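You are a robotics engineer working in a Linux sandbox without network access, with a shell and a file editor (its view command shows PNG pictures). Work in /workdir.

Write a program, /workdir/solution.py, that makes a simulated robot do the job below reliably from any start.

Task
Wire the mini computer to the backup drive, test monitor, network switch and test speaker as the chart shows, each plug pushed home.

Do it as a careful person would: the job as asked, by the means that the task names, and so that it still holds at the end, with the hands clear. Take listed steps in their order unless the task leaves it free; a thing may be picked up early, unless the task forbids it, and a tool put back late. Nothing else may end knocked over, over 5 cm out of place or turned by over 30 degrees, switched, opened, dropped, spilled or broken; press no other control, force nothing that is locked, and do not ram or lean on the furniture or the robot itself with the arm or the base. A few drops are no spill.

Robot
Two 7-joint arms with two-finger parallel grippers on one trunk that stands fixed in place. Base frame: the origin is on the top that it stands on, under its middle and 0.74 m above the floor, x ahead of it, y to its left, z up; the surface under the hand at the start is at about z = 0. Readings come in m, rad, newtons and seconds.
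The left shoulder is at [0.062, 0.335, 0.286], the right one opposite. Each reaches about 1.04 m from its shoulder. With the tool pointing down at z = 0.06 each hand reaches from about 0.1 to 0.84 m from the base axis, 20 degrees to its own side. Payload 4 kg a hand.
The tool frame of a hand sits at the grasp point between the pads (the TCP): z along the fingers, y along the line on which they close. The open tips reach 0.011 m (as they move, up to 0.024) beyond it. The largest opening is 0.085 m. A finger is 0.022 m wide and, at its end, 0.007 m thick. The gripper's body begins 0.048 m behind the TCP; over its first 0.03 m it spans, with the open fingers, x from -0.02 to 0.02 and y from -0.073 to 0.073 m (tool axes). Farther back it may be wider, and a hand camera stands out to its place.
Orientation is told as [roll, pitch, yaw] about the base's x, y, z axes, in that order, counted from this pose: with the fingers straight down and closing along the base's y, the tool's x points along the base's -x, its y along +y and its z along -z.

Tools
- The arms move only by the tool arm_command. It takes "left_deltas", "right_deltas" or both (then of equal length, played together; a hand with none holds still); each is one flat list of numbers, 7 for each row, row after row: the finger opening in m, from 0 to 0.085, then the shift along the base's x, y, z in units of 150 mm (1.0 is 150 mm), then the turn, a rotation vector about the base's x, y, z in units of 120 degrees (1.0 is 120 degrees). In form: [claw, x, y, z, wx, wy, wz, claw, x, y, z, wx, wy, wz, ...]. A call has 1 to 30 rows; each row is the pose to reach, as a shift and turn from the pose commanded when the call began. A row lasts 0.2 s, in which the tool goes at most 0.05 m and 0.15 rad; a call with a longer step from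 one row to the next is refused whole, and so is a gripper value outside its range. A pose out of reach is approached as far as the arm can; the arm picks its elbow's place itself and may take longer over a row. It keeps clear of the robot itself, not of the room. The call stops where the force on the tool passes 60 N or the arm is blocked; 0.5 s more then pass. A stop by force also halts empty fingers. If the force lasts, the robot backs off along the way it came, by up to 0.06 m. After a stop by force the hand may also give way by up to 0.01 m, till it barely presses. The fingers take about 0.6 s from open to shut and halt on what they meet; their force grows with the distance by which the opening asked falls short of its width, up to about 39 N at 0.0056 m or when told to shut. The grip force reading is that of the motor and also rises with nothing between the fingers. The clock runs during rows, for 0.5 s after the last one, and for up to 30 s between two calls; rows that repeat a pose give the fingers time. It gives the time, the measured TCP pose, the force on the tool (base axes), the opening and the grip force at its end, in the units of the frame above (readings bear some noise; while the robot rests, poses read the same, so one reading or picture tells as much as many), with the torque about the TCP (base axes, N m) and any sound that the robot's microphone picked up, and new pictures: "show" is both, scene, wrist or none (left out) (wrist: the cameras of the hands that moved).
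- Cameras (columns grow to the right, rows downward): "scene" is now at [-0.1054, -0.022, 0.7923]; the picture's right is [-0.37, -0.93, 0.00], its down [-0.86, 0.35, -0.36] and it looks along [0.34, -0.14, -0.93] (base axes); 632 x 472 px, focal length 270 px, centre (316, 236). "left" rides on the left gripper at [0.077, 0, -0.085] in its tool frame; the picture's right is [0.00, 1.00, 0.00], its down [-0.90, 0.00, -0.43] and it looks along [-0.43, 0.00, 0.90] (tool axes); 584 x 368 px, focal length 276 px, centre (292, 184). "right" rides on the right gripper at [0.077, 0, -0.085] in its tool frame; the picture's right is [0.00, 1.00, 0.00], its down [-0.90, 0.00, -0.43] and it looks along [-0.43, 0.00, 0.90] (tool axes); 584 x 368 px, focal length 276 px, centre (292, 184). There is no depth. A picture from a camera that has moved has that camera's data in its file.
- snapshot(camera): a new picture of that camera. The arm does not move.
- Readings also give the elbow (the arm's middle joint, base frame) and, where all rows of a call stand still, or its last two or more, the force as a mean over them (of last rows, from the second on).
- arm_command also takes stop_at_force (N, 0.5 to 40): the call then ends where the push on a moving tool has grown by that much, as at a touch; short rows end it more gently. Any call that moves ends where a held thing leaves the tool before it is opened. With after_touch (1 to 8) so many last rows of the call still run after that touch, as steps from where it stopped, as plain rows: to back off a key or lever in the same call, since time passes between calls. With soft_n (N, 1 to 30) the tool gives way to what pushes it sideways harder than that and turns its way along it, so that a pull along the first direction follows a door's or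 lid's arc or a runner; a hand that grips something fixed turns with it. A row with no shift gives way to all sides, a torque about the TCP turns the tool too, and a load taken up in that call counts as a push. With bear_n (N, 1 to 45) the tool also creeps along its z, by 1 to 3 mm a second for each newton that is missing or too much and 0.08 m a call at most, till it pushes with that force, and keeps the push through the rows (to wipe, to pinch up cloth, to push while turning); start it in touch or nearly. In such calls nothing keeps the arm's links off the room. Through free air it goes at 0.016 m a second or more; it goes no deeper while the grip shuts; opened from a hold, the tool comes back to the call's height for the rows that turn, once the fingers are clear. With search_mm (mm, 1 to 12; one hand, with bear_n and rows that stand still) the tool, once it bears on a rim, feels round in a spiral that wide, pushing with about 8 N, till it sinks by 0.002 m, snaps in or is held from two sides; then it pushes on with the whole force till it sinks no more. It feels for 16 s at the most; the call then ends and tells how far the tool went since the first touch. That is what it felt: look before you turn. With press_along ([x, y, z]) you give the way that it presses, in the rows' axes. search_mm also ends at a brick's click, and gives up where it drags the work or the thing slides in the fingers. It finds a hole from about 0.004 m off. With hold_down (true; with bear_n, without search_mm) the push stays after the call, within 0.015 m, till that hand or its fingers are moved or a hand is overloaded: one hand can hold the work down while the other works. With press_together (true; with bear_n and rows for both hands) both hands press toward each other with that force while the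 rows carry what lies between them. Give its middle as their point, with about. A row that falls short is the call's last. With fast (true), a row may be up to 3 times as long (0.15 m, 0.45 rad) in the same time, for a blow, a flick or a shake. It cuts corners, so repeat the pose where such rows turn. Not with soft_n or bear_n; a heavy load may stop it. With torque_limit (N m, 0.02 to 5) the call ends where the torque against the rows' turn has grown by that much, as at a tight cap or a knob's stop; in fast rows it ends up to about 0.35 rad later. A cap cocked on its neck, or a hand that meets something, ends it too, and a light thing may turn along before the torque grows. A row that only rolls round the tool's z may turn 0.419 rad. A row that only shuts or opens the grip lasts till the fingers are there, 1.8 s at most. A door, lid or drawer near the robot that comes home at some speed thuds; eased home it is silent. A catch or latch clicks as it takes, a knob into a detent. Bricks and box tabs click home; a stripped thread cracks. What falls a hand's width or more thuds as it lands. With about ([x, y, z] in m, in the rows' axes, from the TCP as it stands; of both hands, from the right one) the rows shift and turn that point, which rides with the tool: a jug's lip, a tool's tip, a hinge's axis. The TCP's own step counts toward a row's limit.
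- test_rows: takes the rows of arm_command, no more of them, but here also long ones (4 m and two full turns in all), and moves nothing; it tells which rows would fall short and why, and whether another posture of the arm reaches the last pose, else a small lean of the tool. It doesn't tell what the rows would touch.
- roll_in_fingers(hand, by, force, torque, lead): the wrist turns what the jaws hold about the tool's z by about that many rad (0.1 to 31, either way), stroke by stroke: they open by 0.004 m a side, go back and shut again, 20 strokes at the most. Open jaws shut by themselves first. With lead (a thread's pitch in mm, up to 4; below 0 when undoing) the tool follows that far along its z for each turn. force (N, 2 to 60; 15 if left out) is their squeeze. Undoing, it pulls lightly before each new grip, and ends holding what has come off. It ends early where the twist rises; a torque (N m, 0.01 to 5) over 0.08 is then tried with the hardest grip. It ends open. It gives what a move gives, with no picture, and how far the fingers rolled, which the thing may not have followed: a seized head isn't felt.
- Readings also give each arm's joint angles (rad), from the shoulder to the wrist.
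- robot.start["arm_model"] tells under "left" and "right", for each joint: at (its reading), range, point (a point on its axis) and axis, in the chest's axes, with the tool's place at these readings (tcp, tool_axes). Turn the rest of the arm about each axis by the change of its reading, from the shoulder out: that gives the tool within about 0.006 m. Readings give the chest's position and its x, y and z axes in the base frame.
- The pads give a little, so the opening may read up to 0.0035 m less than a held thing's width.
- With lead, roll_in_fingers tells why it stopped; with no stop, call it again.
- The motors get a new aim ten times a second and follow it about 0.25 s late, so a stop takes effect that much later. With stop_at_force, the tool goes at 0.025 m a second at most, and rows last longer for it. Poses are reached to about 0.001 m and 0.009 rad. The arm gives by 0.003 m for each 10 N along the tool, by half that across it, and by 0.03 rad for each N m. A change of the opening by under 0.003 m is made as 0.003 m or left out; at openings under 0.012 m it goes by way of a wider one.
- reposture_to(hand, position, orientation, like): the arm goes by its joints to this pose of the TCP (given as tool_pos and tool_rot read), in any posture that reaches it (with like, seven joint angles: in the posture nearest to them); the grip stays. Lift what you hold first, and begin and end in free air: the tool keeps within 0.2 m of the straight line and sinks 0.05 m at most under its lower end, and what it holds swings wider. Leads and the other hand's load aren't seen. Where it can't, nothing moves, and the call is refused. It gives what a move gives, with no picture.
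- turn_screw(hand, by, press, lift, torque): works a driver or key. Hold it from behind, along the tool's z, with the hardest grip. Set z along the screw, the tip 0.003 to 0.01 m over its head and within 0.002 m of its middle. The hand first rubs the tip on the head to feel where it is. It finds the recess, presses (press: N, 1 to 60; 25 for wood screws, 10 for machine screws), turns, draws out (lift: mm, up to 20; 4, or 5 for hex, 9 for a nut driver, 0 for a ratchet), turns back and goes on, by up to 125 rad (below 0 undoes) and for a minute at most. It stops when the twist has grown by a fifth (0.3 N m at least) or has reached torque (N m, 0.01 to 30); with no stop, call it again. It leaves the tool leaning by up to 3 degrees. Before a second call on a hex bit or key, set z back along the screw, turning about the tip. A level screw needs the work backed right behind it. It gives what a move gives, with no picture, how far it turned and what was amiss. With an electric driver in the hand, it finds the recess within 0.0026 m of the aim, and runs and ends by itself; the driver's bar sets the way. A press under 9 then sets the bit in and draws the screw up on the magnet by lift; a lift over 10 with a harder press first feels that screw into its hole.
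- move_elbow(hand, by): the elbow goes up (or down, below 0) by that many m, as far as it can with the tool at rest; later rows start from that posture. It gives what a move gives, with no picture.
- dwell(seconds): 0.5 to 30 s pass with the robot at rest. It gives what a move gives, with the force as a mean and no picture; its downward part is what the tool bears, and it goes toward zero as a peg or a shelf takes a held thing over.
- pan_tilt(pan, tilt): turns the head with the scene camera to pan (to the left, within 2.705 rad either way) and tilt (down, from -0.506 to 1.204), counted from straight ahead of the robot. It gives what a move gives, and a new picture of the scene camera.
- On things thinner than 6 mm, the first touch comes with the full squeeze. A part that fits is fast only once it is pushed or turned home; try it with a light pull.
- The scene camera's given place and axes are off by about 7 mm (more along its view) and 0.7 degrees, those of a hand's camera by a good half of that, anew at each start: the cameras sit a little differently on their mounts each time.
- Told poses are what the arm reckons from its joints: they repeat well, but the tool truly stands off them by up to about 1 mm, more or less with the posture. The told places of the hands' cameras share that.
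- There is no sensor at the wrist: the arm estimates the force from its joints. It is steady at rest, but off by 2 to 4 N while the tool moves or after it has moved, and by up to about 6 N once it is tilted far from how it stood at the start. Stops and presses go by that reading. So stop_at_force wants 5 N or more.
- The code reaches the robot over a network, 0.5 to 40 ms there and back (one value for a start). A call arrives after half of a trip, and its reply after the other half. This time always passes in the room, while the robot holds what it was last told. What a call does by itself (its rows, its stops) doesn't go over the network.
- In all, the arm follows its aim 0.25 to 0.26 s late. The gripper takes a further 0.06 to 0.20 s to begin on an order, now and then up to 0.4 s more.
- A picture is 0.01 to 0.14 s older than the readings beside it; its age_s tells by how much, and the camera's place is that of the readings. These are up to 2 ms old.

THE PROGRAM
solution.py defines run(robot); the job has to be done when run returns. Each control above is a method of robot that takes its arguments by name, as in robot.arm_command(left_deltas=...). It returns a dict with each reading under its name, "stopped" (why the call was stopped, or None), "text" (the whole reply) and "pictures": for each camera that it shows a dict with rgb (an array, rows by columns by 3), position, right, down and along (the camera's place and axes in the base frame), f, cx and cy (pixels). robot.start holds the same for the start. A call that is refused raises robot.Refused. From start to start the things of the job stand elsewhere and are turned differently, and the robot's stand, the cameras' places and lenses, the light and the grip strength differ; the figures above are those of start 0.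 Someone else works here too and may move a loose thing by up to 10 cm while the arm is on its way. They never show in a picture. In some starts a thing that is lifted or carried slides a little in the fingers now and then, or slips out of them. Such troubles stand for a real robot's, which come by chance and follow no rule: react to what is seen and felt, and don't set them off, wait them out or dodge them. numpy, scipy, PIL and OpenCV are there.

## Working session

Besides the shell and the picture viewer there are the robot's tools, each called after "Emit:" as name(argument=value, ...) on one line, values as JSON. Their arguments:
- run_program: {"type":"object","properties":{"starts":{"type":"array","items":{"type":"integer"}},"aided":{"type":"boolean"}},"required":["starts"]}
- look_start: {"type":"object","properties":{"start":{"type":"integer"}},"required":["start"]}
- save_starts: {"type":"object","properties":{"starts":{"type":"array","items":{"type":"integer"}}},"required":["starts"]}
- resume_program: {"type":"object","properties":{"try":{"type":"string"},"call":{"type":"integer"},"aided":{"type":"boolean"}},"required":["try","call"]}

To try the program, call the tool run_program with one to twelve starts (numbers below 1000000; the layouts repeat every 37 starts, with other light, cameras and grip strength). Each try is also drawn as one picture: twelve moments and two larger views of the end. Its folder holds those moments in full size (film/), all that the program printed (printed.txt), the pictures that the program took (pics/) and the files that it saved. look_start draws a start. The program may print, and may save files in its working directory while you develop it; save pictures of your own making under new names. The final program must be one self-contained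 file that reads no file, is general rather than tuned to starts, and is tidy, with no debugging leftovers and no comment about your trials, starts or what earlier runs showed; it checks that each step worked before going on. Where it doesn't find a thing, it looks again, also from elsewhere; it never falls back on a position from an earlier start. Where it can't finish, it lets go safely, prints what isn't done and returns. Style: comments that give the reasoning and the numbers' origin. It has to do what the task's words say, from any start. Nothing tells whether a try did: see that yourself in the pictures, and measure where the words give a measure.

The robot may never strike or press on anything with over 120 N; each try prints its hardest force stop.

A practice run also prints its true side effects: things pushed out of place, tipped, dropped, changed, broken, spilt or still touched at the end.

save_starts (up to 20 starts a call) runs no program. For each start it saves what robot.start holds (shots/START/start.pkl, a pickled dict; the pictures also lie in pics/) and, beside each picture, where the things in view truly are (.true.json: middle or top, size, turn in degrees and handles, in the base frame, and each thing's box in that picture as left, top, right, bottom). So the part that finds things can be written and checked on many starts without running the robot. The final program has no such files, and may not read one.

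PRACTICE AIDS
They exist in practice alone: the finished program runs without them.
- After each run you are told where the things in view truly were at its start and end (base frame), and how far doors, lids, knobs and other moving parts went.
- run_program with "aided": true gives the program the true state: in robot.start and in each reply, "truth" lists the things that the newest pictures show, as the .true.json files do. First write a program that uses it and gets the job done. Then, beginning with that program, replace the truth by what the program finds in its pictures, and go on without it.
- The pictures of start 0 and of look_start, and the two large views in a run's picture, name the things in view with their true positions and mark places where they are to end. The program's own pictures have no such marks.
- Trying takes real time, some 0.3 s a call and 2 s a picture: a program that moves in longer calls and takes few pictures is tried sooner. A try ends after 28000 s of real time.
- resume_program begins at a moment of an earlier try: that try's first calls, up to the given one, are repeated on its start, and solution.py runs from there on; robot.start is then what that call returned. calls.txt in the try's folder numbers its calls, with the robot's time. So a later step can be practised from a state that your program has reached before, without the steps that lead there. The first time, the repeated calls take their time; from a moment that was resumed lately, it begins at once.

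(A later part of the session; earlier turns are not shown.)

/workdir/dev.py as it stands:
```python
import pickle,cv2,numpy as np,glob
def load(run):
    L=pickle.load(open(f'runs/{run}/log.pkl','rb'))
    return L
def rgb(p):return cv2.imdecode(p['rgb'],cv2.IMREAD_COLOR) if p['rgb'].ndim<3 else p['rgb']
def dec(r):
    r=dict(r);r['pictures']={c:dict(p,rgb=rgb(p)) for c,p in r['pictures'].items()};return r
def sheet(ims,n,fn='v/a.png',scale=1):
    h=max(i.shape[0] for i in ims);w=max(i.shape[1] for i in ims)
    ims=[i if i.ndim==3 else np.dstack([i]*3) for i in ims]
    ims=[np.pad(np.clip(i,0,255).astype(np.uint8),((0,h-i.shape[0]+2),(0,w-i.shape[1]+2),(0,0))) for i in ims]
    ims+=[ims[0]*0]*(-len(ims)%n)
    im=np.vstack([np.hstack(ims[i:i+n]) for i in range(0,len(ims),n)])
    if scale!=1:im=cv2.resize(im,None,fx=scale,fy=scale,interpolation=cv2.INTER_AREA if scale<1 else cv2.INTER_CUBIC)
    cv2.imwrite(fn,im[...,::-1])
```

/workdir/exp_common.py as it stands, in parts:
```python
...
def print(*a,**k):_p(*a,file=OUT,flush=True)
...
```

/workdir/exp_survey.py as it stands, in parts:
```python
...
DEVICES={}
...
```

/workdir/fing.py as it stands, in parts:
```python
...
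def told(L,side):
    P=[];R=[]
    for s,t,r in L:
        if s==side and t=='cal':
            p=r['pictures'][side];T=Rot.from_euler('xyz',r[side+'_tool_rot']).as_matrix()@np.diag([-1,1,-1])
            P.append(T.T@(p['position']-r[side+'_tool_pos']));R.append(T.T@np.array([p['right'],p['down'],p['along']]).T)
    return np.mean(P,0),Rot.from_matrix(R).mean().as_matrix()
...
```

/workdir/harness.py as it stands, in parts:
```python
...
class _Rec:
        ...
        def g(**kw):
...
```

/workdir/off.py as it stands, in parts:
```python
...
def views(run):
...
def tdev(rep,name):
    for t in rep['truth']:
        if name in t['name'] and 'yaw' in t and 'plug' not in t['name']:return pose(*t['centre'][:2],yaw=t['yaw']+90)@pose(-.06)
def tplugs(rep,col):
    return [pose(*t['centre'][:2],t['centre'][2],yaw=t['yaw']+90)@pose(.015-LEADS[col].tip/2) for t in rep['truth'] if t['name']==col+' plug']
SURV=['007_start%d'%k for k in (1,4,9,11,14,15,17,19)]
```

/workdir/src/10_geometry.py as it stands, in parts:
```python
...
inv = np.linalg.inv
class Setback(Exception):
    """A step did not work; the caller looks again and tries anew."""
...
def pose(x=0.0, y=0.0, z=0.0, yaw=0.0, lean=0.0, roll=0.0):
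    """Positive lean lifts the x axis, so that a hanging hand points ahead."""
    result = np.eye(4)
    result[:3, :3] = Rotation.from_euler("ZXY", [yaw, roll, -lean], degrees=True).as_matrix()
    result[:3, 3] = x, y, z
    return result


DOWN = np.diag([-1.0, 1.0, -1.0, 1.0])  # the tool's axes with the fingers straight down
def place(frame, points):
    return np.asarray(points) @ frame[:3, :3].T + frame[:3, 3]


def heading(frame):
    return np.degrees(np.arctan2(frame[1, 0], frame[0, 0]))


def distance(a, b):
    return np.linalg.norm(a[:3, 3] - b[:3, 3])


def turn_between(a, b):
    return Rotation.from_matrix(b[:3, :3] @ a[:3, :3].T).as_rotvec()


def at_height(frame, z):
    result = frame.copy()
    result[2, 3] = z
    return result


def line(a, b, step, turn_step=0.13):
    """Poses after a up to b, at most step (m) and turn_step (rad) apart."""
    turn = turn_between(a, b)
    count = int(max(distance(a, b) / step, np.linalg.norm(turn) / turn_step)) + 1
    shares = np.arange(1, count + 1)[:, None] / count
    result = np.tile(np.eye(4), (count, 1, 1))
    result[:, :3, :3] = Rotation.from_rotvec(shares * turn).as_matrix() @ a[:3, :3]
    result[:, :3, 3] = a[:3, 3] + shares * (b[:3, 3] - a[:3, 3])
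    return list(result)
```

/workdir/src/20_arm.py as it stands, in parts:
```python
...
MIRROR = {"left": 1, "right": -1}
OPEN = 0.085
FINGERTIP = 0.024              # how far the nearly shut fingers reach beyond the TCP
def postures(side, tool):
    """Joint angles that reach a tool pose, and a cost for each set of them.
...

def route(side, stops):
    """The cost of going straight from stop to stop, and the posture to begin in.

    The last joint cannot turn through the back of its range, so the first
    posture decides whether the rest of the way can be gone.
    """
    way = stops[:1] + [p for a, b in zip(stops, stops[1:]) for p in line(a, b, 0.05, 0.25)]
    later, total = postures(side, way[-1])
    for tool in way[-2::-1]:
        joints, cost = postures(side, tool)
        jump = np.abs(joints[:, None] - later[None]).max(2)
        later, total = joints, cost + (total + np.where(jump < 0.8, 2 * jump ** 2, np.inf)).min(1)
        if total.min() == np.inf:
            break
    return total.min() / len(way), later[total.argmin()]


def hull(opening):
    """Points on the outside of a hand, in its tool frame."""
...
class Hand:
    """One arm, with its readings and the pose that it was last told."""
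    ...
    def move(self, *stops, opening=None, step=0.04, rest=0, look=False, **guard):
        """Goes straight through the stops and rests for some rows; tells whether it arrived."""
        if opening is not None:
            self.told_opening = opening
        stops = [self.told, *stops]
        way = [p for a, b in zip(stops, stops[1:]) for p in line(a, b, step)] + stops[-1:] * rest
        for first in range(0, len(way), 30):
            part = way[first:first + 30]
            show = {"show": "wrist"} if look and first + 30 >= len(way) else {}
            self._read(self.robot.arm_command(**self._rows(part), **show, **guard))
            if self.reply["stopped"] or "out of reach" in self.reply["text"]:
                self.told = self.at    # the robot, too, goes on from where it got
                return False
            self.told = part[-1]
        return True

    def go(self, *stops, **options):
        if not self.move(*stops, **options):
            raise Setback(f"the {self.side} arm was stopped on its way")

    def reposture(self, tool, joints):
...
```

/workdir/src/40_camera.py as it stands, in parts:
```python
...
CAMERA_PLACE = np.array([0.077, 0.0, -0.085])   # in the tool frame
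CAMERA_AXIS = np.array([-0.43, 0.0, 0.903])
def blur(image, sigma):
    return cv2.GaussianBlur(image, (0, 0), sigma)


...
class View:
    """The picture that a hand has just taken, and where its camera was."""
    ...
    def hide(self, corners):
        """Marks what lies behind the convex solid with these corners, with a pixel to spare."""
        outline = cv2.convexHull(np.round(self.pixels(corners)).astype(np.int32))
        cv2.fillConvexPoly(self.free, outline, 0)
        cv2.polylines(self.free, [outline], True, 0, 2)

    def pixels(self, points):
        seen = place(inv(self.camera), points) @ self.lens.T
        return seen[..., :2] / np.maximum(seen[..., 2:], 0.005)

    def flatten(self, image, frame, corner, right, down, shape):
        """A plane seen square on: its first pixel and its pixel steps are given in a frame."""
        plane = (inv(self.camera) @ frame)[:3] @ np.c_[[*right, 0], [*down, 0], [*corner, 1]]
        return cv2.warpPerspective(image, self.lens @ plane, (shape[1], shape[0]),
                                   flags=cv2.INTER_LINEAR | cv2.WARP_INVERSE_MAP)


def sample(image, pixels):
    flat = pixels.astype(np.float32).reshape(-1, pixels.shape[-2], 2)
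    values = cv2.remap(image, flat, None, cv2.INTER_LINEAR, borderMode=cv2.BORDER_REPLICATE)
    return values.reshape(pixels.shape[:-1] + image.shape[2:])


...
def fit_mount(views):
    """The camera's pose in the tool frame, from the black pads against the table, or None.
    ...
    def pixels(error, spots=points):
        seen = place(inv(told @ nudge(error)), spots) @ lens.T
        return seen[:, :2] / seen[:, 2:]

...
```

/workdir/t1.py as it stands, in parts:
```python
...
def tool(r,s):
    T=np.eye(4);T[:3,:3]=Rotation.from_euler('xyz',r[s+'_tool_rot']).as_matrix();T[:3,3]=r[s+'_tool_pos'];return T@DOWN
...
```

```bash
cd /workdir && cat > src/50_plugs.py <<'E'
# ---------------------------------------------------------------- the plugs
def box(xs, ys, zs):
    return np.array(list(itertools.product(xs, ys, zs)))


def body_corners(colour):
    lead = LEADS[colour]
    return box((-BODY, 0), (-lead.width / 2, lead.width / 2), (-lead.height / 2, lead.height / 2))


def colour_maps(view):
    """For each lead, how much each pixel has its colour, from 0 to 1."""
    soft = blur(view.rgb, 0.6)
    # Nearly all that is in sight is grey, which tells the camera's colour cast.
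    cast = np.median((soft / (soft.mean(2, keepdims=True) + 1))[view.grey > np.median(view.grey)], axis=0)
    red, green, blue = np.moveaxis(soft / cast, 2, 0)
    brightest = np.maximum.reduce([red, green, blue]) + 8
    maps = {"red": (red - green - np.abs(green - blue)) / brightest / 0.45,
            "yellow": (np.minimum(red, green) - blue) / brightest / 0.4,
            "green": (green - np.maximum(red, blue)) / brightest / 0.35}
    # White shows only against the table next to it, which lies in the same shadow.
    darkest = np.minimum.reduce([red, green, blue])
    table = cv2.medianBlur(np.where(view.free > 0, view.grey, np.median(view.grey)).astype(np.uint8), 91)
    maps["white"] = (darkest / (table + 5.0) - 1.08) / 0.25
    return {colour: (np.clip(share, 0, 1) * view.free).astype(np.float32) for colour, share in maps.items()}


def plug_match(view, share, colour, frame):
    """How well a patch of colour fills the outline of a plug's body there and stops at it: 1 at best."""
    outline = cv2.convexHull(view.pixels(place(frame, body_corners(colour))).astype(np.float32))[:, 0]
    low, high = outline.min(0).astype(int) - 6, outline.max(0).astype(int) + 7
    grid = np.dstack(np.meshgrid(np.arange(low[0], high[0]), np.arange(low[1], high[1])))
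    sides = np.roll(outline, -1, axis=0) - outline
    normals = sides[:, ::-1] * [1, -1] / np.linalg.norm(sides, axis=1)[:, None]
    outside = (grid @ normals.T - (outline * normals).sum(1)).max(2)
    inner = np.clip(0.5 - outside / 1.5, 0, 1)
    around = np.clip(5 - outside, 0, 1) - inner
    seen = sample(share, grid)
    return (seen * inner).sum() / inner.sum() - (seen * around).sum() / around.sum()


def fit_lying(view, share, colour, frame):
    """Refines the pose of a plug that lies on the table; gives the pose and the match."""
    def moved(values):
        return frame @ pose(values[0] / 1000 - BODY / 2, values[1] / 1000, yaw=values[2]) @ pose(BODY / 2)

    fit = optimize.minimize(lambda values: -plug_match(view, share, colour, moved(values)), np.zeros(3),
                            method="Nelder-Mead", options={
                                "initial_simplex": np.r_[np.zeros((1, 3)), np.diag([1.5, 1.5, 5])],
                                "xatol": 0.1, "fatol": 1e-3})
    return moved(fit.x), -fit.fun


@functools.lru_cache(None)
def plug_from_above(colour, yaw):
    """Weights on a 1 mm grid: for the body and the cable's root, against all that is round them."""
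    rows, columns = np.mgrid[-32:33, -32:33] * 0.001
    along, across, _ = np.moveaxis(place(pose(yaw=-yaw), np.dstack([columns, rows, 0 * rows])), 2, 0)
    half, across = LEADS[colour].width / 2, np.abs(across)
    body = (np.abs(along) < BODY / 2) & (across < half)
    root = (along < -BODY / 2 - 0.003) & (along > -0.030) & (across < 0.0025)
    nose = (along > BODY / 2 + 0.003) & (along < 0.030) & (across < 0.0025)
    around = (np.abs(along) < BODY / 2 + 0.006) & (across > half + 0.002) & (across < half + 0.007)
    return (body / body.sum() - around / around.sum()
            + 0.25 * root / root.sum() - 0.25 * nose / nose.sum()).astype(np.float32)


def table_map(view, image, middle, z, reach):
    """A square of the level plane at height z on a 1 mm grid; columns go along x, rows along y."""
    return view.flatten(image, middle, (-reach / 1000, -reach / 1000, z - middle[2, 3]),
                        (0.001, 0, 0), (0, 0.001, 0), (2 * reach + 1, 2 * reach + 1))


def find_plugs(view, share, colour, around, reach):
    """The plugs of a colour that lie within reach (mm) of a place, as (pose, match), best first."""
    z = LEADS[colour].height / 2
    middle = pose(*around[:2, 3], z)
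    flat = table_map(view, share, middle, z, reach + 44)
    thick = blur(flat, 4)[44:-44, 44:-44]      # bodies stay strong in it, cables fade
    found = []
    while thick.max() > 0.55 and len(found) < 12:
        row, column = np.unravel_index(thick.argmax(), thick.shape)
        cv2.circle(thick, (int(column), int(row)), 16, 0, -1)
        patch = flat[row:row + 89, column:column + 89]
        yaws = range(-180, 180, 10)
        scores = np.array([cv2.matchTemplate(patch, plug_from_above(colour, yaw), cv2.TM_CCORR) for yaw in yaws])
        turn, dy, dx = np.unravel_index(scores.argmax(), scores.shape)
        guess = middle @ pose((column + dx - 12 - reach) / 1000, (row + dy - 12 - reach) / 1000,
                              yaw=yaws[turn]) @ pose(BODY / 2)
        found.append(fit_lying(view, share, colour, guess))
    plugs = []
    for frame, match in sorted(found, key=lambda item: -item[1]):
        centre = frame @ pose(-BODY / 2)
        if all(distance(centre, other @ pose(-BODY / 2)) > 0.012 for other, _ in plugs):
            plugs.append((frame, match))
    return plugs


E
cat > t5.py <<'E'
from off import *
import time,sys
ims=[]
for run in SURV:
    t=time.time();s=run[4:]
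    for n,tag,v,r in views(run):
        if tag!='plugs':continue
        M=colour_maps(v);im=v.rgb.copy()
        s+=f'\n  #{n}'
        for col in LEADS:
            T=tplugs(r,col)
            for f,m in find_plugs(v,M[col],col,pose(.27,v.tool[1,3]),200):
                if m<.25:continue
                d=[inv(t)@f for t in T if distance(t,f)<.035]
                s+=f' | {col[0]} {m:.2f}'+('(%.1f,%.1f,%.0f)'%(d[0][0,3]*1000,d[0][1,3]*1000,heading(d[0])) if d else ' FALSE(%.2f,%.2f)'%tuple(f[:2,3]))
        if n==36 and run[9:] in('1','19','11'):ims+=[im[::-1,::-1],(np.dstack([M['red']+M['yellow'],M['green']+M['yellow'],0*M['red']])+M['white'][...,None])[::-1,::-1]*255]
    print(s,'%.0fs'%(time.time()-t))
sheet(ims,2)
E
time python3 t5.py | cut -c1-260
```

```text
start1
  #15 | w 0.62 FALSE(0.47,-0.44) | w 0.28 FALSE(0.35,-0.62) | w 0.26 FALSE(0.21,-0.64) | y 0.75(-29.0,-0.6,179) | g 0.74(1.4,-1.1,-1)
  #19 | w 0.68 FALSE(0.51,-0.09) | w 0.35 FALSE(0.47,-0.18) | w 0.33 FALSE(0.46,-0.27) | r 0.76(2.3,0.9,1) | y 0.74(-28.0,1.1,179) | y 0.70(1.2,1.1,3) | y 0.32 FALSE(0.27,-0.27) | g 0.75(0.5,-0.5,1) | g 0.74(-28.6,-0.1,180)
  #36 | w 0.77(2.2,0.0,2) | r 0.77(-27.8,-0.8,-179) | y 0.44(-15.3,-4.8,-16) | g 0.74(1.6,-0.6,-0)
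  #40 | w 0.82(1.4,-0.4,-0) | w 0.68(1.6,-3.3,-6) | w 0.49 FALSE(0.48,0.08) | w 0.26 FALSE(0.42,0.16) | r 0.77(2.1,0.1,-0) 2s
start4
  #15 | w 0.47 FALSE(0.45,-0.47) | w 0.40 FALSE(0.43,-0.34) | w 0.39 FALSE(0.49,-0.48) | w 0.30 FALSE(0.45,-0.43) | y 0.76(0.0,1.9,-1) | y 0.31 FALSE(0.20,-0.21) | g 0.75(2.2,0.5,-0)
  #19 | w 0.69(-0.3,0.7,3) | w 0.58 FALSE(0.43,-0.22) | w 0.39 FALSE(0.47,-0.22) | w 0.34 FALSE(0.44,-0.19) | r 0.79(0.9,1.4,0) | y 0.75(-0.1,0.5,-1) | y 0.74(0.1,0.9,1) | y 0.27 FALSE(0.21,-0.24) | y 0.27 FALSE(0.26,-0.12) | g 0.76(0.2,0.3,1)
  #36 | w 0.83(0.2,-0.3,-0) | w 0.79(-0.6,0.7,2) | w 0.52 FALSE(0.46,0.00) | w 0.33 FALSE(0.44,-0.13) | w 0.29 FALSE(0.43,0.07) | r 0.74(-0.2,2.0,1) | y 0.75(-1.1,1.6,1) | y 0.28 FALSE(0.27,-0.11) | g 0.75(0.2,0.8,-0)
  #40 | w 0.66(-0.0,-3.3,-8) | w 0.32 FALSE(0.43,0.25) | r 0.73(-28.8,1.0,179) 3s
start9
  #15 | w 0.61 FALSE(0.43,-0.41) | w 0.55 FALSE(0.46,-0.50) | y 0.76(3.4,0.6,-0) | y 0.75(2.8,-0.6,-2) | y 0.33 FALSE(0.21,-0.39) | y 0.30 FALSE(0.25,-0.44) | g 0.77(3.1,0.4,0)
  #19 | w 0.75(2.7,0.4,3) | w 0.56 FALSE(0.45,-0.26) | r 0.80(3.0,0.6,0) | y 0.75(2.4,-0.7,1) | y 0.33 FALSE(0.21,-0.37) | g 0.77(-26.5,0.6,180)
  #36 | w 0.85(1.9,-0.5,-0) | w 0.72(1.7,-3.0,-4) | w 0.56 FALSE(0.45,-0.06) | w 0.37 FALSE(0.45,-0.12) | r 0.80(-28.3,0.5,-180) | r 0.80(2.1,0.2,-0) | g 0.77(2.3,-0.1,0)
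  #40 | w 0.62(0.2,0.5,11) | w 0.28 FALSE(0.44,0.19) | r 0.77(1.4,0.4,-0) 2s
start11
  #15 | w 0.44 FALSE(0.37,-0.42) | w 0.27 FALSE(0.42,-0.45) | y 0.78(-0.9,-0.4,-0) | y 0.77(0.7,-0.3,-1) | y 0.27 FALSE(0.15,-0.36) | g 0.78(0.3,-0.6,-0)
  #19 | w 0.71(-0.2,1.7,4) | r 0.79(-30.4,-0.0,180) | y 0.78(-30.7,-0.5,180) | y 0.76(-0.1,0.2,2) | g 0.75(-0.2,-0.1,-0)
  #36 | w 0.81(0.8,0.3,1) | w 0.75(0.2,-0.6,-1) | w 0.59 FALSE(0.36,-0.06) | w 0.43 FALSE(0.42,-0.06) | w 0.41 FALSE(0.35,-0.16) | w 0.33 FALSE(0.41,-0.21) | r 0.76(-29.7,0.1,-180) | r 0.75(-0.1,0.7,1) | g 0.73(-29.8,0.7,-180)
  #40 | w 0.64(-0.3,1.2,12) | w 0.62 FALSE(0.46,0.31) | r 0.77(-1.2,0.2,-0) 2s
start14
  #15 | w 0.47 FALSE(0.36,-0.63) | w 0.41 FALSE(0.21,-0.62) | g 0.75(1.4,0.9,-1)
  #19 | w 0.75(1.7,2.3,3) | y 0.73(0.7,1.9,1) | y 0.70(0.7,1.0,-0) | g 0.76(1.3,1.1,-0) | g 0.74(1.0,0.5,-0) | g 0.26 FALSE(0.16,-0.02) | g 0.25 FALSE(0.21,-0.01)
  #36 | w 0.84(0.8,-0.1,1) | w 0.79(0.8,-1.7,-2) | w 0.31 FALSE(0.45,-0.13) | r 0.75(-28.8,0.7,179) | y 0.75(0.1,1.4,1) | y 0.73(-30.1,0.9,-179) | y 0.30 FALSE(0.18,-0.13) | y 0.28 FALSE(0.19,-0.15) | g 0.73(1.1,0.2,-0)
  #40 | w 0.66(0.0,0.2,11) | w 0.56 FALSE(0.50,0.07) | w 0.32 FALSE(0.44,0.19) | r 0.77(1.3,-0.5,-1) | r 0.76(-28.8,0.7,-180) 2s
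start15
  #15 | w 0.64 FALSE(0.36,-0.40) | w 0.36 FALSE(0.39,-0.47) | w 0.36 FALSE(0.41,-0.41) | y 0.77(-28.8,0.9,179) | g 0.74(-0.4,0.8,-0)
  #19 | w 0.64(-0.1,-1.4,-7) | w 0.59 FALSE(0.39,-0.21) | r 0.79(0.6,0.1,-0) | y 0.77(-0.1,-0.5,1) | y 0.72(0.5,-0.1,1) | g 0.77(0.8,-0.0,-0)
  #36 | w 0.84(1.2,-0.8,-1) | w 0.75(0.5,-0.3,0) | w 0.55 FALSE(0.38,0.01) | w 0.43 FALSE(0.39,-0.11) | w 0.41 FALSE(0.39,-0.20) | r 0.78(0.8,-0.2,-1) | y 0.77(-28.9,-0.3,-180) | g 0.75(1.2,-0.0,0)
  #40 | w 0.70(0.5,-3.6,-8) | w 0.53 FALSE(0.48,0.35) | w 0.31 FALSE(0.37,0.25) | r 0.78(0.2,-0.6,-0) 2s
start17
  #15 | w 0.57 FALSE(0.45,-0.33) | w 0.51 FALSE(0.47,-0.47) | w 0.33 FALSE(0.48,-0.41) | y 0.78(-25.9,-0.1,180) | y 0.32 FALSE(0.24,-0.25) | y 0.29 FALSE(0.24,-0.33) | y 0.26 FALSE(0.26,-0.34) | g 0.79(2.6,-1.2,1)
  #19 | w 0.63(2.2,-0.3,1) | w 0.59 FALSE(0.46,-0.19) | w 0.32 FALSE(0.47,-0.28) | r 0.79(1.9,-0.6,-1) | y 0.78(3.3,-1.6,0) | y 0.72(2.8,-1.1,-3) | y 0.34 FALSE(0.27,-0.20) | y 0.31 FALSE(0.24,-0.30) | y 0.28 FALSE(0.25,-0.21) | g 0.78(2.7,-0.1,0)
  #36 | w 0.83(2.2,-0.9,-1) | w 0.75(2.1,1.5,2) | w 0.55 FALSE(0.45,0.01) | w 0.49 FALSE(0.46,-0.12) | r 0.78(1.8,-0.7,-1) | r 0.78(-28.5,-0.5,-179) | y 0.76(-26.9,-0.7,-179) | g 0.76(-27.6,-0.3,-180) | g 0.30 FALSE(0.25,-0.14)
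  #40 | w 0.67(-27.1,1.4,171) | w 0.45 FALSE(0.49,0.12) | w 0.35 FALSE(0.40,0.14) | w 0.34 FALSE(0.44,0.25) | r 0.78(1.9,-0.8,-1) 3s
start19
  #15 | w 0.53 FALSE(0.36,-0.63) | w 0.42 FALSE(0.21,-0.62) | g 0.76(0.1,1.2,1) | g 0.25 FALSE(0.23,-0.29)
  #19 | w 0.66(0.7,2.7,5) | r 0.78(0.9,1.4,1) | y 0.75(-28.9,0.6,180) | y 0.74(0.5,0.0,-1) | y 0.35 FALSE(0.15,-0.11) | y 0.30 FALSE(0.13,-0.07) | g 0.75(-29.3,0.1,-180)
  #36 | w 0.78(2.0,1.6,2) | w 0.77(1.0,-0.1,-2) | w 0.29 FALSE(0.21,-0.00) | r 0.75(-28.5,2.0,178) | y 0.77(1.8,1.0,-0) | y 0.72(0.8,0.7,0) | y 0.33 FALSE(0.13,-0.03) | y 0.28 FALSE(0.14,-0.03) | y 0.25 FALSE(0.14,-0.11) | g 0.77(2.4,1.3,-0)
  #40 | w 0.66(0.4,-1.9,-5) | w 0.52 FALSE(0.48,0.24) | w 0.51 FALSE(0.45,0.08) | w 0.29 FALSE(0.44,0.16) | r 0.79(0.3,0.3,-3) | r 0.78(1.8,0.5,1) | r 0.28 FALSE(0.23,0.02) | g 0.75(0.6,0.6,-2) | g 0.37 FALSE(0.13,0.00) | g 0.28 FALSE(0.20,0.05) 3s
real	0m21.063s
user	0m20.913s
sys	0m0.534s
```

View /workdir/v/a.png

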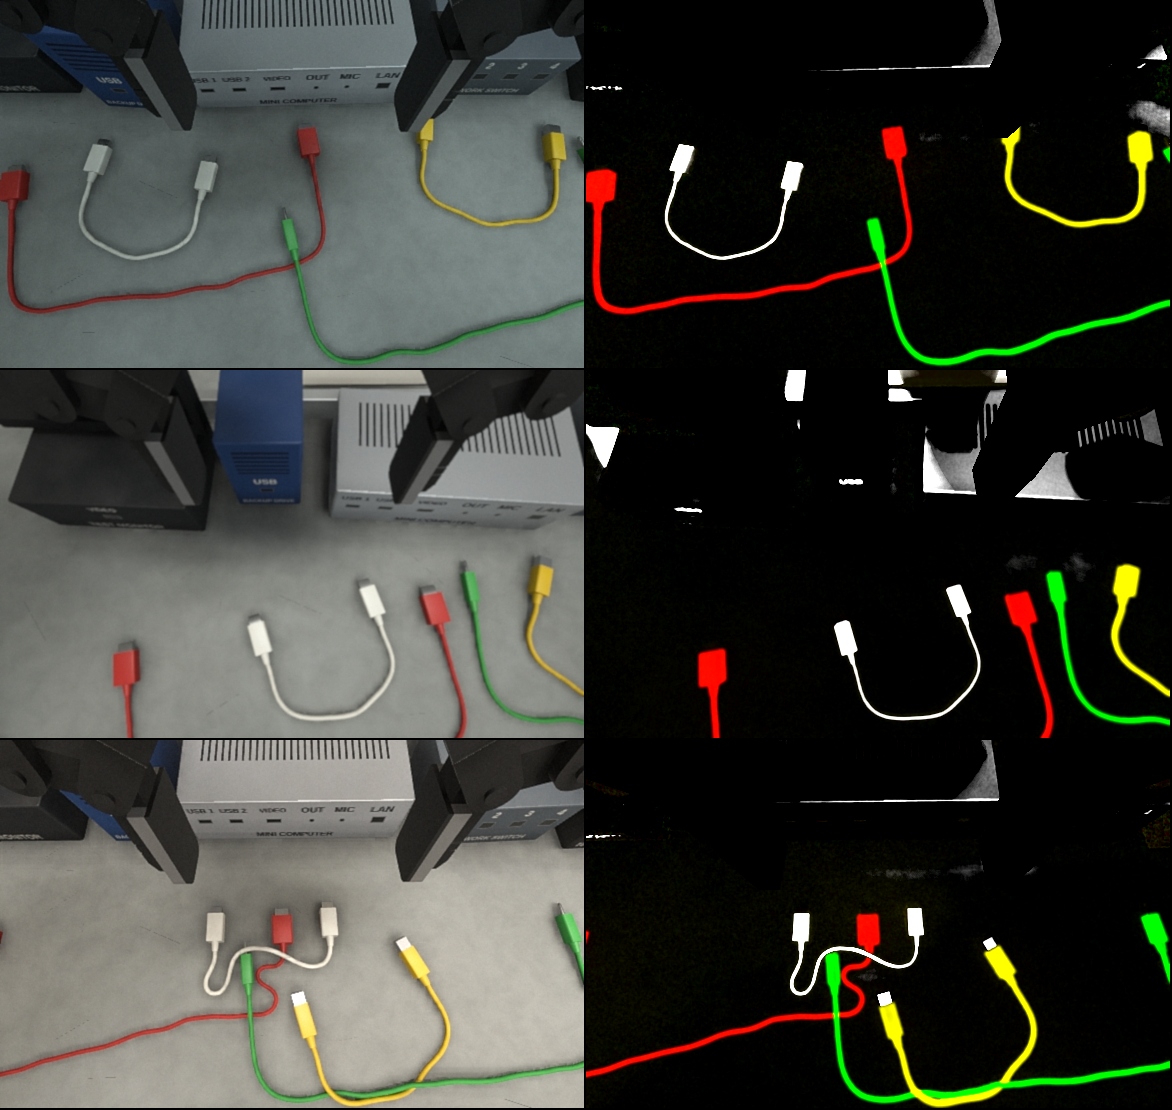

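```bash
cd /workdir && python3 - <<'E'
s=open('src/50_plugs.py').read()
a=s.index('    maps = {"red"');b=s.index('def plug_match')
s=s[:a]+'''    # White shows only against the table next to it, which lies in the same shadow.
    table = cv2.medianBlur(np.where(view.free > 0, view.grey, np.median(view.grey)).astype(np.uint8), 91)
    strengths = {"red": ((red - green - np.abs(green - blue)) / brightest, 0.4),
                 "yellow": ((np.minimum(red, green) - blue) / brightest, 0.35),
                 "green": ((green - np.maximum(red, blue)) / brightest, 0.3),
                 "white": (np.minimum.reduce([red, green, blue]) / (table + 5.0) - 1, 0.25)}
    # Scaled to the strongest pixel near by, but to no less than a weak plug, an edge lies at 0.5.
    return {colour: (view.free * np.clip(strength / np.maximum(
        0.9 * cv2.dilate(strength, np.ones((9, 9))), weak), 0, 1)).astype(np.float32)
        for colour, (strength, weak) in strengths.items()}


'''+s[b:]
s=s.replace('''    outline = cv2.convexHull(view.pixels(place(frame, body_corners(colour))).astype(np.float32))[:, 0]
''','''    corners = body_corners(colour)
    if colour == "white":      # only its top is lighter than the table
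        corners = corners[corners[:, 2] > 0]
    outline = cv2.convexHull(view.pixels(place(frame, corners)).astype(np.float32))[:, 0]
''')
a=s.index('@functools.lru_cache(None)\ndef plug_from_above');b=s.index('def table_map')
s=s[:a]+'''@functools.lru_cache(None)
def body_from_above(colour, yaw):
    """Weights on a 1 mm grid: for a plug's body, against what is round it."""
    rows, columns = np.mgrid[-24:25, -24:25] * 0.001
    along, across, _ = np.moveaxis(place(pose(yaw=-yaw), np.dstack([columns, rows, 0 * rows])), 2, 0)
    outside = np.maximum(np.abs(along) - BODY / 2, np.abs(across) - LEADS[colour].width / 2)
    body, around = outside < 0, (outside > 0.001) & (outside < 0.006)
    return (body / body.sum() - around / around.sum()).astype(np.float32)


def cable_root(view, share, frame):
    """How much of the lead's colour lies where the stiff start of its cable would be."""
    points = box(np.linspace(-BODY - 0.016, -BODY - 0.005, 12), (-0.001, 0, 0.001), [0.001])
    return sample(share, view.pixels(place(frame, points))).mean()


'''+s[b:]
a=s.index('def find_plugs')
s=s[:a]+'''def find_plugs(view, share, colour, around, reach):
    """The plugs of a colour that lie within reach (mm) of a place, as (pose, match), best first."""
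    z = LEADS[colour].height / 2
    middle = pose(*around[:2, 3], z)
    flat = table_map(view, share, middle, 2 * z if colour == "white" else z, reach + 36)
    thick = blur(flat, 4)[36:-36, 36:-36]      # bodies stay strong in it, cables fade
    found = []
    while thick.max() > 0.55 and len(found) < 12:
        row, column = np.unravel_index(thick.argmax(), thick.shape)
        cv2.circle(thick, (int(column), int(row)), 16, 0, -1)
        patch = flat[row:row + 73, column:column + 73]
        yaws = range(-90, 90, 10)
        scores = np.array([cv2.matchTemplate(patch, body_from_above(colour, yaw), cv2.TM_CCORR) for yaw in yaws])
        turn, dy, dx = np.unravel_index(scores.argmax(), scores.shape)
        guess = middle @ pose((column + dx - 12 - reach) / 1000, (row + dy - 12 - reach) / 1000,
                              yaw=yaws[turn]) @ pose(BODY / 2)
        frame, match = fit_lying(view, share, colour, guess)
        ends = frame, frame @ pose(-BODY, yaw=180)
        roots = [cable_root(view, share, end) for end in ends]
        found.append((ends[np.argmax(roots)], match - 0.3 * (max(roots) < 0.35)))
    plugs = []
    for frame, match in sorted(found, key=lambda item: -item[1]):
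        centre = frame @ pose(-BODY / 2)
        if all(distance(centre, other @ pose(-BODY / 2)) > 0.012 for other, _ in plugs):
            plugs.append((frame, match))
    return plugs


'''
open('src/50_plugs.py','w').write(s)
E
cat > t5.py <<'E'
from off import *
import time,sys
E={c:[] for c in LEADS}
for run in SURV:
    t=time.time();V=views(run);D={}
    for n,tag,v,r in V:
        for d in DEVICES:
            if tdev(r,d) is not None:D[d]=tdev(r,d)
    for n,tag,v,r in V:
        if tag not in('plugs','cal'):continue
        for d,f in D.items():
            for a,b,w,h in DEVICES[d].boxes:v.hide(place(f,box((a-.003,b+.1),(-w/2-.005,w/2+.005),(0,h+.003))))
        M=colour_maps(v)
        for col in LEADS:
            T=tplugs(r,col)
            for f,m in find_plugs(v,M[col],col,pose(.27,v.tool[1,3]),200):
                if m<.3:continue
                d=[inv(t)@f for t in T if distance(t,f)<.035]
                if d:E[col].append((m,d[0][0,3]*1000,d[0][1,3]*1000,heading(d[0])))
                if not d:print(run,n,col,'FALSE %.2f'%m,f[:2,3])
                elif m<.6 or abs(heading(d[0]))>5:print(run,n,col,np.array(E[col][-1]),v.pixels(f[:3,3]))
for c in E:
    e=np.array(E[c]);e=e[(e[:,0]>.6)&(abs(e[:,3])<20)];print(c,len(e),e.mean(0),e.std(0))
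E
time python3 t5.py | cut -c1-260
```

```text
007_start1 15 white FALSE 0.44 [ 0.213 -0.613]
007_start1 15 white FALSE 0.33 [ 0.335 -0.648]
007_start1 19 yellow FALSE 0.30 [ 0.293 -0.28 ]
007_start1 24 red [ 0.535  1.383 -0.16   0.047] [573.095 270.335]
007_start4 15 yellow FALSE 0.30 [ 0.202 -0.238]
007_start4 24 red [  0.473 -11.727 -10.715 -77.297] [547.742 321.352]
007_start4 24 yellow FALSE 0.35 [ 0.232 -0.131]
007_start9 3 green [ 0.403  3.554 -1.016 -6.358] [190.453 330.885]
007_start9 24 red [  0.342 -10.621  15.328  49.773] [468.386 245.949]
007_start9 36 white FALSE 0.31 [ 0.349 -0.106]
007_start14 15 white FALSE 0.47 [ 0.208 -0.612]
007_start14 40 white FALSE 0.34 [0.341 0.069]
007_start15 24 red [  0.308 -13.505 -15.009 -61.129] [115.079 262.057]
007_start17 24 white FALSE 0.31 [ 0.352 -0.014]
007_start19 15 white FALSE 0.46 [ 0.207 -0.612]
007_start19 15 white FALSE 0.42 [ 0.363 -0.628]
007_start19 15 white FALSE 0.35 [ 0.247 -0.62 ]
007_start19 24 red [ 0.373  0.614  2.019 -3.548] [202.528 265.763]
white 58 [ 0.827  0.406 -0.307 -0.034] [0.029 0.819 0.812 0.56 ]
red 37 [ 0.765  0.942  0.156 -0.057] [0.015 0.905 0.669 0.683]
yellow 41 [0.713 0.789 0.251 0.01 ] [0.021 1.191 0.829 1.35 ]
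green 38 [ 0.717  0.546  0.152 -0.186] [0.03  2.129 0.689 0.773]
real	0m15.198s
user	0m15.250s
sys	0m0.404s
```

```bash
cd /workdir && python3 - <<'E'
s=open('src/50_plugs.py').read()
a=s.index('def plug_match');b=s.index('def fit_lying')
s=s[:a]+'''def root_corners():
    """The cone, 8 mm thick at the body and 5 mm at its end, in which the cable leaves a plug."""
    turns = np.linspace(0, 2 * np.pi, 8, endpoint=False)
    return np.array([(x, radius * np.cos(turn), radius * np.sin(turn))
                     for x, radius in ((-BODY, 0.004), (-BODY - 0.012, 0.0025)) for turn in turns])


def beyond_outline(corners, pixels):
    """How far pixels lie outside the convex outline round these corners; below 0 inside it."""
    outline = cv2.convexHull(corners.astype(np.float32))[:, 0]
    sides = np.roll(outline, -1, axis=0) - outline
    normals = sides[:, ::-1] * [1, -1] / np.linalg.norm(sides, axis=1)[:, None]
    return (pixels @ normals.T - (outline * normals).sum(1)).max(-1)


def plug_match(view, share, colour, frame):
    """How well a patch of colour fills a plug's outline there and stops at it: 1 at best."""
    corners = body_corners(colour)
    if colour == "white":      # only its top is lighter than the table
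        corners = corners[corners[:, 2] > 0]
    body, root = view.pixels(place(frame, corners)), view.pixels(place(frame, root_corners()))
    low, high = np.r_[body, root].min(0).astype(int) - 6, np.r_[body, root].max(0).astype(int) + 7
    grid = np.dstack(np.meshgrid(np.arange(low[0], high[0]), np.arange(low[1], high[1])))
    outside = np.minimum(beyond_outline(body, grid), beyond_outline(root, grid))
    inner = np.clip(0.5 - outside / 1.5, 0, 1)
    around = np.clip(5 - outside, 0, 1) - inner
    seen = sample(share, grid)
    return (seen * inner).sum() / inner.sum() - (seen * around).sum() / around.sum()


'''+s[b:]
a=s.index('def cable_root');b=s.index('def table_map')
s=s[:a]+s[b:]
a=s.index('        frame, match = fit_lying');b=s.index('    plugs = []')
s=s[:a]+'''        found += [fit_lying(view, share, colour, end) for end in (guess, guess @ pose(-BODY, yaw=180))]
'''+s[b:]
open('src/50_plugs.py','w').write(s)
E
time python3 t5.py | cut -c1-260
```

```text
007_start1 15 white FALSE 0.44 [ 0.359 -0.633]
007_start1 15 white FALSE 0.43 [ 0.213 -0.613]
007_start1 15 white FALSE 0.35 [ 0.364 -0.678]
007_start1 24 red [ 0.579  1.287 -0.062  1.065] [573.232 270.201]
007_start1 36 yellow FALSE 0.40 [ 0.316 -0.136]
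007_start4 15 yellow FALSE 0.32 [ 0.2   -0.199]
007_start4 24 red [  0.487 -21.705  20.181 115.247] [589.614 310.066]
007_start4 24 yellow FALSE 0.40 [ 0.242 -3.803]
007_start4 24 yellow FALSE 0.37 [ 0.236 -0.168]
007_start9 3 green [ 0.693  5.935 -1.958 -9.197] [189.515 333.498]
007_start9 24 white [  0.327 -30.643   8.313 119.148] [102.046 267.94 ]
007_start9 24 red FALSE 0.62 [0.258 0.189]
007_start9 24 red [ 0.486 -9.662 15.271 92.175] [ 50.421 228.307]
007_start9 36 red [ 0.476 -9.385 16.099 92.206] [493.95  178.177]
007_start14 3 green FALSE 0.66 [ 0.236 -0.008]
007_start14 15 white FALSE 0.44 [ 0.329 -0.626]
007_start14 15 white FALSE 0.43 [ 0.208 -0.612]
007_start14 40 white FALSE 0.34 [0.34  0.068]
007_start15 3 yellow FALSE 0.55 [ 0.264 -0.197]
007_start15 24 red [  0.582 -28.292  10.915 120.061] [134.078 232.668]
007_start17 3 green [  0.553   7.931  -3.743 -16.84 ] [184.139 318.71 ]
007_start17 24 white FALSE 0.31 [0.325 0.   ]
007_start17 36 white FALSE 0.48 [ 0.335 -0.163]
007_start17 36 white FALSE 0.33 [ 0.335 -0.111]
007_start19 3 white FALSE 0.34 [0.231 0.025]
007_start19 15 white FALSE 0.44 [ 0.329 -0.628]
007_start19 15 white FALSE 0.42 [ 0.207 -0.612]
007_start19 15 white FALSE 0.35 [ 0.257 -0.621]
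007_start19 24 yellow [0.547 0.928 1.477 0.622] [ 21.439 220.525]
007_start19 40 white FALSE 0.34 [0.351 0.114]
white 58 [ 0.809  0.477 -0.31  -0.066] [0.027 0.836 1.031 1.466]
red 37 [0.771 0.879 0.279 0.243] [0.022 0.908 0.934 1.056]
yellow 41 [0.723 0.642 0.282 0.103] [0.021 1.165 0.836 0.863]
green 38 [ 0.74   0.822  0.097 -0.389] [0.027 1.785 0.801 1.564]
real	0m34.393s
user	0m34.427s
sys	0m0.408s
```

```bash
cd /workdir && python3 - <<'E'
s=open('src/40_camera.py').read()
s=s.replace("    values = cv2.remap(image, flat, None, cv2.INTER_LINEAR, borderMode=cv2.BORDER_REPLICATE)\n    return values.reshape","    return cv2.remap(image, flat, None, cv2.INTER_LINEAR).reshape")
open('src/40_camera.py','w').write(s)
s=open('src/50_plugs.py').read()
s=s.replace('''    seen = sample(share, grid)
    return (seen * inner).sum() / inner.sum() - (seen * around).sum() / around.sum()
''','''    # Where the rim is out of sight, the patch may well go on.
    seen = sample(share, grid)
    spilt = seen + 1 - sample(view.free, grid)
    return (seen * inner).sum() / inner.sum() - (spilt * around).sum() / around.sum()
''')
open('src/50_plugs.py','w').write(s)
s=open('src/20_arm.py').read()
s=s.replace('''def route(side, stops):
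    """The cost of going straight from stop to stop, and the posture to begin in.
''','''def route(hand, stops):
    """The cost of going straight from stop to stop, and the posture to begin in.
''').replace("postures(side, way[-1])","postures(hand.side, way[-1])").replace("joints, cost = postures(side, tool)\n        jump","joints, cost = postures(hand.side, tool)\n        jump")
s=s.replace('''    return total.min() / len(way), later[total.argmin()]''','''    total = total / len(way) + 0.03 * np.abs(later - hand.joints).max(1)
    return total.min(), later[total.argmin()]''')
open('src/20_arm.py','w').write(s)
E
cat > src/60_bench.py <<'E'
# ----------------------------------------------------- moving about the bench
SAFE_HEIGHT = 0.27   # the monitor is 0.2 high, and a change of posture may sink by 0.05
PARKED = {"left": pose(0.42, 0.28, 0.38, yaw=35) @ DOWN, "right": pose(0.40, -0.60, 0.38) @ DOWN}


def way_down(hand, tool):
    """From safe height, nearer to the arm's own side where it reaches well, down to a pose."""
    top = at_height(tool, max(SAFE_HEIGHT, tool[2, 3]))
    top[:2, 3] += 0.3 * ([0.32, 0.15 * MIRROR[hand.side]] - top[:2, 3])
    return [top, at_height(tool, max(0.16, tool[2, 3])), tool]


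def cheapest(options, cost):
    """The (cost, option) with the least sum of its own penalty and cost(option); infinite if none will do."""
    best = np.inf, None
    for penalty, option in sorted(options, key=lambda item: item[0]):
        if penalty >= best[0]:
            break
        total = penalty + cost(option)
        if total < best[0]:
            best = total, option
    return best


class Bench:
    """The two hands, of which one works while the other stands aside, and the devices found."""

    def __init__(self, robot):
        self.robot = robot
        self.hands = [Hand(robot, side) for side in MIRROR]
        self.devices = {}
        self.parked = set()

    def in_device(self, points, margin):
        for name, frame in self.devices.items():
            x, y, z = place(inv(frame), points).T
            for front, back, width, top in DEVICES[name].boxes:
                if np.any((x > front - margin) & (x < back) & (np.abs(y) < width / 2 + margin) & (z < top + margin)):
                    return True
        return False

    def collides(self, hand, stops, opening):
        outside = hull(opening)
        points = np.concatenate([place(tool, outside) for tool in through(stops, 0.03, 0.2)])
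        # The arms' bases and the head's post are upright columns of about 0.05 m radius.
        columns = [(0.06, 0.33), (0.06, -0.33), (-0.02, 0.0)]
        other = PARKED["right" if hand.side == "left" else "left"]
        return (self.in_device(points, 0.001)
                or any(np.hypot(*(points[:, :2] - column).T).min() < 0.075 for column in columns)
                or np.hypot(*(points[points[:, 2] > 0.3, :2] - other[:2, 3]).T).min(initial=1) < 0.11)

    def cost(self, hand, stops, opening):
        """How awkward it is to come down to the first stop and go on through the others."""
        stops = way_down(hand, stops[0]) + stops[1:]
        cost = route(hand, stops)[0]
        if cost == np.inf or self.collides(hand, stops, opening):
            return np.inf
        return cost + 0.2 * (hand in self.parked)

    def rise(self, hand):
        if hand.told[2, 3] < SAFE_HEIGHT - 0.02:
            hand.move(*way_down(hand, hand.told)[1::-1])

    def park(self, hand):
        if hand not in self.parked:
            self.rise(hand)
            hand.reposture(PARKED[hand.side], route(hand, [PARKED[hand.side]])[1])
            self.parked.add(hand)

    def bring(self, hand, stops, opening):
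        """Brings an empty hand to the first stop, in a posture that suits the others too, and looks."""
        for other in self.hands:
            if other is not hand:
                self.park(other)
        self.parked.discard(hand)
        self.rise(hand)
        down = way_down(hand, stops[0])
        hand.reposture(down[0], route(hand, down + stops[1:])[1])
        hand.go(*down[1:], opening=opening, rest=2, look=True)
        return View(hand)

    def look_at(self, target, lean, depth):
        """A view with the target in its middle, that far from an open hand's camera."""
        middle = pose(*CAMERA_PLACE + depth * CAMERA_AXIS)
        options = [((less / 12) ** 2 + (roll / 20) ** 2,
                    (hand, [target @ pose(lean=lean - less, roll=roll) @ DOWN @ inv(middle)], OPEN))
                   for hand in self.hands for less in (0, 10, 20, 30) for roll in (0, -15, 15, -30, 30)]
        _, best = cheapest(options, lambda option: self.cost(*option))
        if best is None:
            raise Setback("no hand can look there")
        return self.bring(*best)

    def calibrate(self, hand):
        """Measures the camera's mount, with the hand leant back so that only the table is behind its pads."""
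        views = []
        for x, y in itertools.product((0.24, 0.21, 0.27), (0.06, 0.10, 0.14)):
            tool = pose(x, y * MIRROR[hand.side], 0.09, lean=-25) @ DOWN
            if views:
                hand.go(tool, rest=2, look=True)
            views.append(View(hand) if views else self.bring(hand, [tool], OPEN))
            hand.mount = fit_mount(views) if len(views) > 1 else None
            if hand.mount is not None:
                return
        raise Setback(f"the {hand.side} camera does not show the pads clearly")


E
python3 - <<'E'
s=open('/workdir/src/10_geometry.py').read()
a=s.index('def line(')
s=s[:a]+'''def through(stops, step, turn_step=0.13):
    """Poses on straight lines through the stops, at most step (m) and turn_step (rad) apart."""
    way = stops[:1]
    for a, b in zip(stops, stops[1:]):
        turn = turn_between(a, b)
        count = int(max(distance(a, b) / step, np.linalg.norm(turn) / turn_step)) + 1
        shares = np.arange(1, count + 1)[:, None] / count
        poses = np.tile(np.eye(4), (count, 1, 1))
        poses[:, :3, :3] = Rotation.from_rotvec(shares * turn).as_matrix() @ a[:3, :3]
        poses[:, :3, 3] = a[:3, 3] + shares * (b[:3, 3] - a[:3, 3])
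        way += list(poses)
    return way


'''
open('/workdir/src/10_geometry.py','w').write(s)
s=open('/workdir/src/20_arm.py').read()
s=s.replace("way = stops[:1] + [p for a, b in zip(stops, stops[1:]) for p in line(a, b, 0.05, 0.25)]","way = through(stops, 0.05, 0.25)")
s=s.replace("way = [p for a, b in zip(stops, stops[1:]) for p in line(a, b, step)] + stops[-1:] * rest","way = through(stops, step)[1:] + stops[-1:] * rest")
open('/workdir/src/20_arm.py','w').write(s)
E
cat > src/70_grip.py <<'E'
# ----------------------------------------------------------- ways to hold a plug
CARRY_HEIGHT = 0.075    # of a carried plug: the fingertips pass over plugs that are in their sockets
HOVER = 0.06            # from this far above its grip a hand sees a plug clear of its fingers
APPROACH = 0.015        # from this far before the socket, it shows between the fingers


class Grip(collections.namedtuple("Grip", "hand colour lean back clearance gap turned")):
    """The pads' middle is back from the body's front; the fingertips keep a clearance to the table
    and come down a gap away from the body. A turned grip has the camera on the tip's side."""

    @property
    def tool(self):
        """The tool's pose in the plug's frame."""
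        lean = np.radians(self.lean)
        # The fingertips are 22 mm wide, with corners rounded by 4 mm.
        below_axis = LEADS[self.colour].height / 2 - self.clearance - 0.007 * abs(np.sin(lean))
        return (pose(-self.back, yaw=180 * self.turned, lean=self.lean) @ DOWN
                @ pose(z=below_axis / np.cos(lean) - FINGERTIP))

    @property
    def opening(self):
        return LEADS[self.colour].width + 2 * self.gap

    def way(self, start, end, detour):
        """The tool's stops from above a plug to its new place; the detour keeps off the devices."""
        if end[2, 3] > 0.02:
            last = [end @ pose(-LEADS[self.colour].tip - APPROACH), end]
        else:
            last = [end]
        high = [at_height(start, CARRY_HEIGHT), at_height(last[0], CARRY_HEIGHT)]
        if detour:
            high[1:1] = [pose(-detour) @ frame for frame in high]
        return [frame @ self.tool for frame in [pose(z=HOVER) @ start, start, *high, *last]]


def clutter(grip, plug, others):
    """How much of other leads lies where the fingers would come down and shut.

    others holds the table points, in the plane, that other leads cover.
    """
    x, y, _ = place(inv(plug), others).T
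    half = LEADS[grip.colour].width / 2
    swept = (np.abs(x + grip.back) < 0.013) & (np.abs(y) > half + 0.0015) & (np.abs(y) < half + grip.gap + 0.01)
    return swept.sum() / 50     # a cable straight across one finger's place covers about 50 mm2


def grips(hands, colour, to_socket):
    """The grips worth trying, each with a penalty for how far it is from the best one."""
    leans = range(-10, 31, 5) if to_socket else range(-40, 31, 10)
    # To go home the pads must stay behind the body's front; elsewhere they may take it anywhere.
    backs = (0.020, 0.025, 0.015) if to_socket else (0.015, 0.024, 0.006)
    for hand, lean, back, clearance, gap, turned in itertools.product(
            hands, leans, backs, (0.001, 0.0052), (0.007, 0.0035), (False,) if to_socket else (False, True)):
        penalty = (((lean - 7) / 22) ** 2 + 0.3 * (back != backs[0]) + 0.8 * (clearance > 0.001)
                   + 0.3 * (gap < 0.007) + 0.5 * turned)
        yield penalty, Grip(hand, colour, lean, back, clearance, gap, turned)


E
cat > t6.py <<'E'
from off import *
import json,time
WIRE={'white':('USB 2','drive','USB'),'red':('VIDEO','monitor','VIDEO'),'yellow':('LAN','switch','3'),'green':('OUT','speaker','IN')}
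def sock(D,d,l):return D[d]@pose(0,DEVICES[d].sockets[l].left,SOCKET_HEIGHT)
for k in range(20):
    class R:start=pickle.load(open(f'shots/{k}/start.pkl','rb'))
    T={}
    for f in glob.glob(f'shots/{k}/pics/*.true.json'):
        for t in json.load(open(f))['things']:
            if 'yaw' in t:T[t['name'],tuple(t['centre'])]=t
    rep={'truth':list(T.values())};b=Bench(R)
    D={d:tdev(rep,d) for d in DEVICES if tdev(rep,d) is not None}
    c=D['computer']
    for d,y in(('monitor',.335),('speaker',-.355),('switch',-.212),('drive',.182)):D.setdefault(d,pose(c[0,3],c[1,3]+y))
    b.devices=D;s=f'{k:2d}';t0=time.time()
    for col,(l0,d,l1) in WIRE.items():
        P=sorted(tplugs(rep,col),key=lambda f:f[1,3]);S=sorted([sock(D,'computer',l0),sock(D,d,l1)],key=lambda f:f[1,3])
        for p,so in zip(P,S):
            for rolls in([0],[0,-15,15,-30,30]):
                opts=[(pen+(r/20)**2,(g,r)) for pen,g in grips(b.hands,col,True) if g.gap>.005 and g.clearance<.002 for r in rolls]
                cst,o=cheapest(opts,lambda o:b.cost(o[0].hand,o[0].way(p,so@pose(roll=o[1]),0),o[0].opening))
                if o or col!='green':break
            s+=f' | {col[0]} '+(f'{o[0].hand.side[0]}{o[0].lean:3d} b{o[0].back*1000:.0f}{" R%d"%o[1] if o[1] else ""} {cst:.1f}' if o else '  STAGE   ')
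    print(s,'%.0fs'%(time.time()-t0))
E
python3 t6.py
```

```text
 0 | w l  5 b20 0.1 | w r  5 b20 0.2 | r l  5 b20 0.0 | r   STAGE    | y l  5 b20 0.0 | y l  5 b20 0.0 | g   STAGE    | g l  5 b20 0.0 3sTraceback (most recent call last):
  File "/workdir/t6.py", line 13, in <module>
    c=D['computer']
      ~^^^^^^^^^^^^
KeyError: 'computer'
```

```bash
cd /workdir && cat > t7.py <<'E'
from off import *
ims=[]
for run,ns in(('007_start9',(32,40)),('007_start11',(28,32))):
    V=views(run)
    f=[tdev(r,'monitor') for n,t,v,r in V if n==32][0]
    for n,t,v,r in V:
        if n in ns:
            im=cv2.resize(np.clip((v.rgb/255)**.45*330,0,255).astype(np.uint8),None,fx=1.5,fy=1.5)
            for (a,b,w,h),c in zip([(0,.12,.16,.062),(.06,.08,.2,.202)],((255,0,0),(0,255,0))):
                P=box((a,b),(-w/2,w/2),(0 if a==0 else .07,h));q=(v.pixels(place(f,P))+.5)*1.5
                for i in range(8):
                    for j in (1,2,4):cv2.line(im,tuple(q[i].astype(int)),tuple(q[i^j].astype(int)),c,1)
            ims.append(im[::-1,::-1])
sheet(ims,2)
E
python3 t7.py
```

```text
(no output)
```

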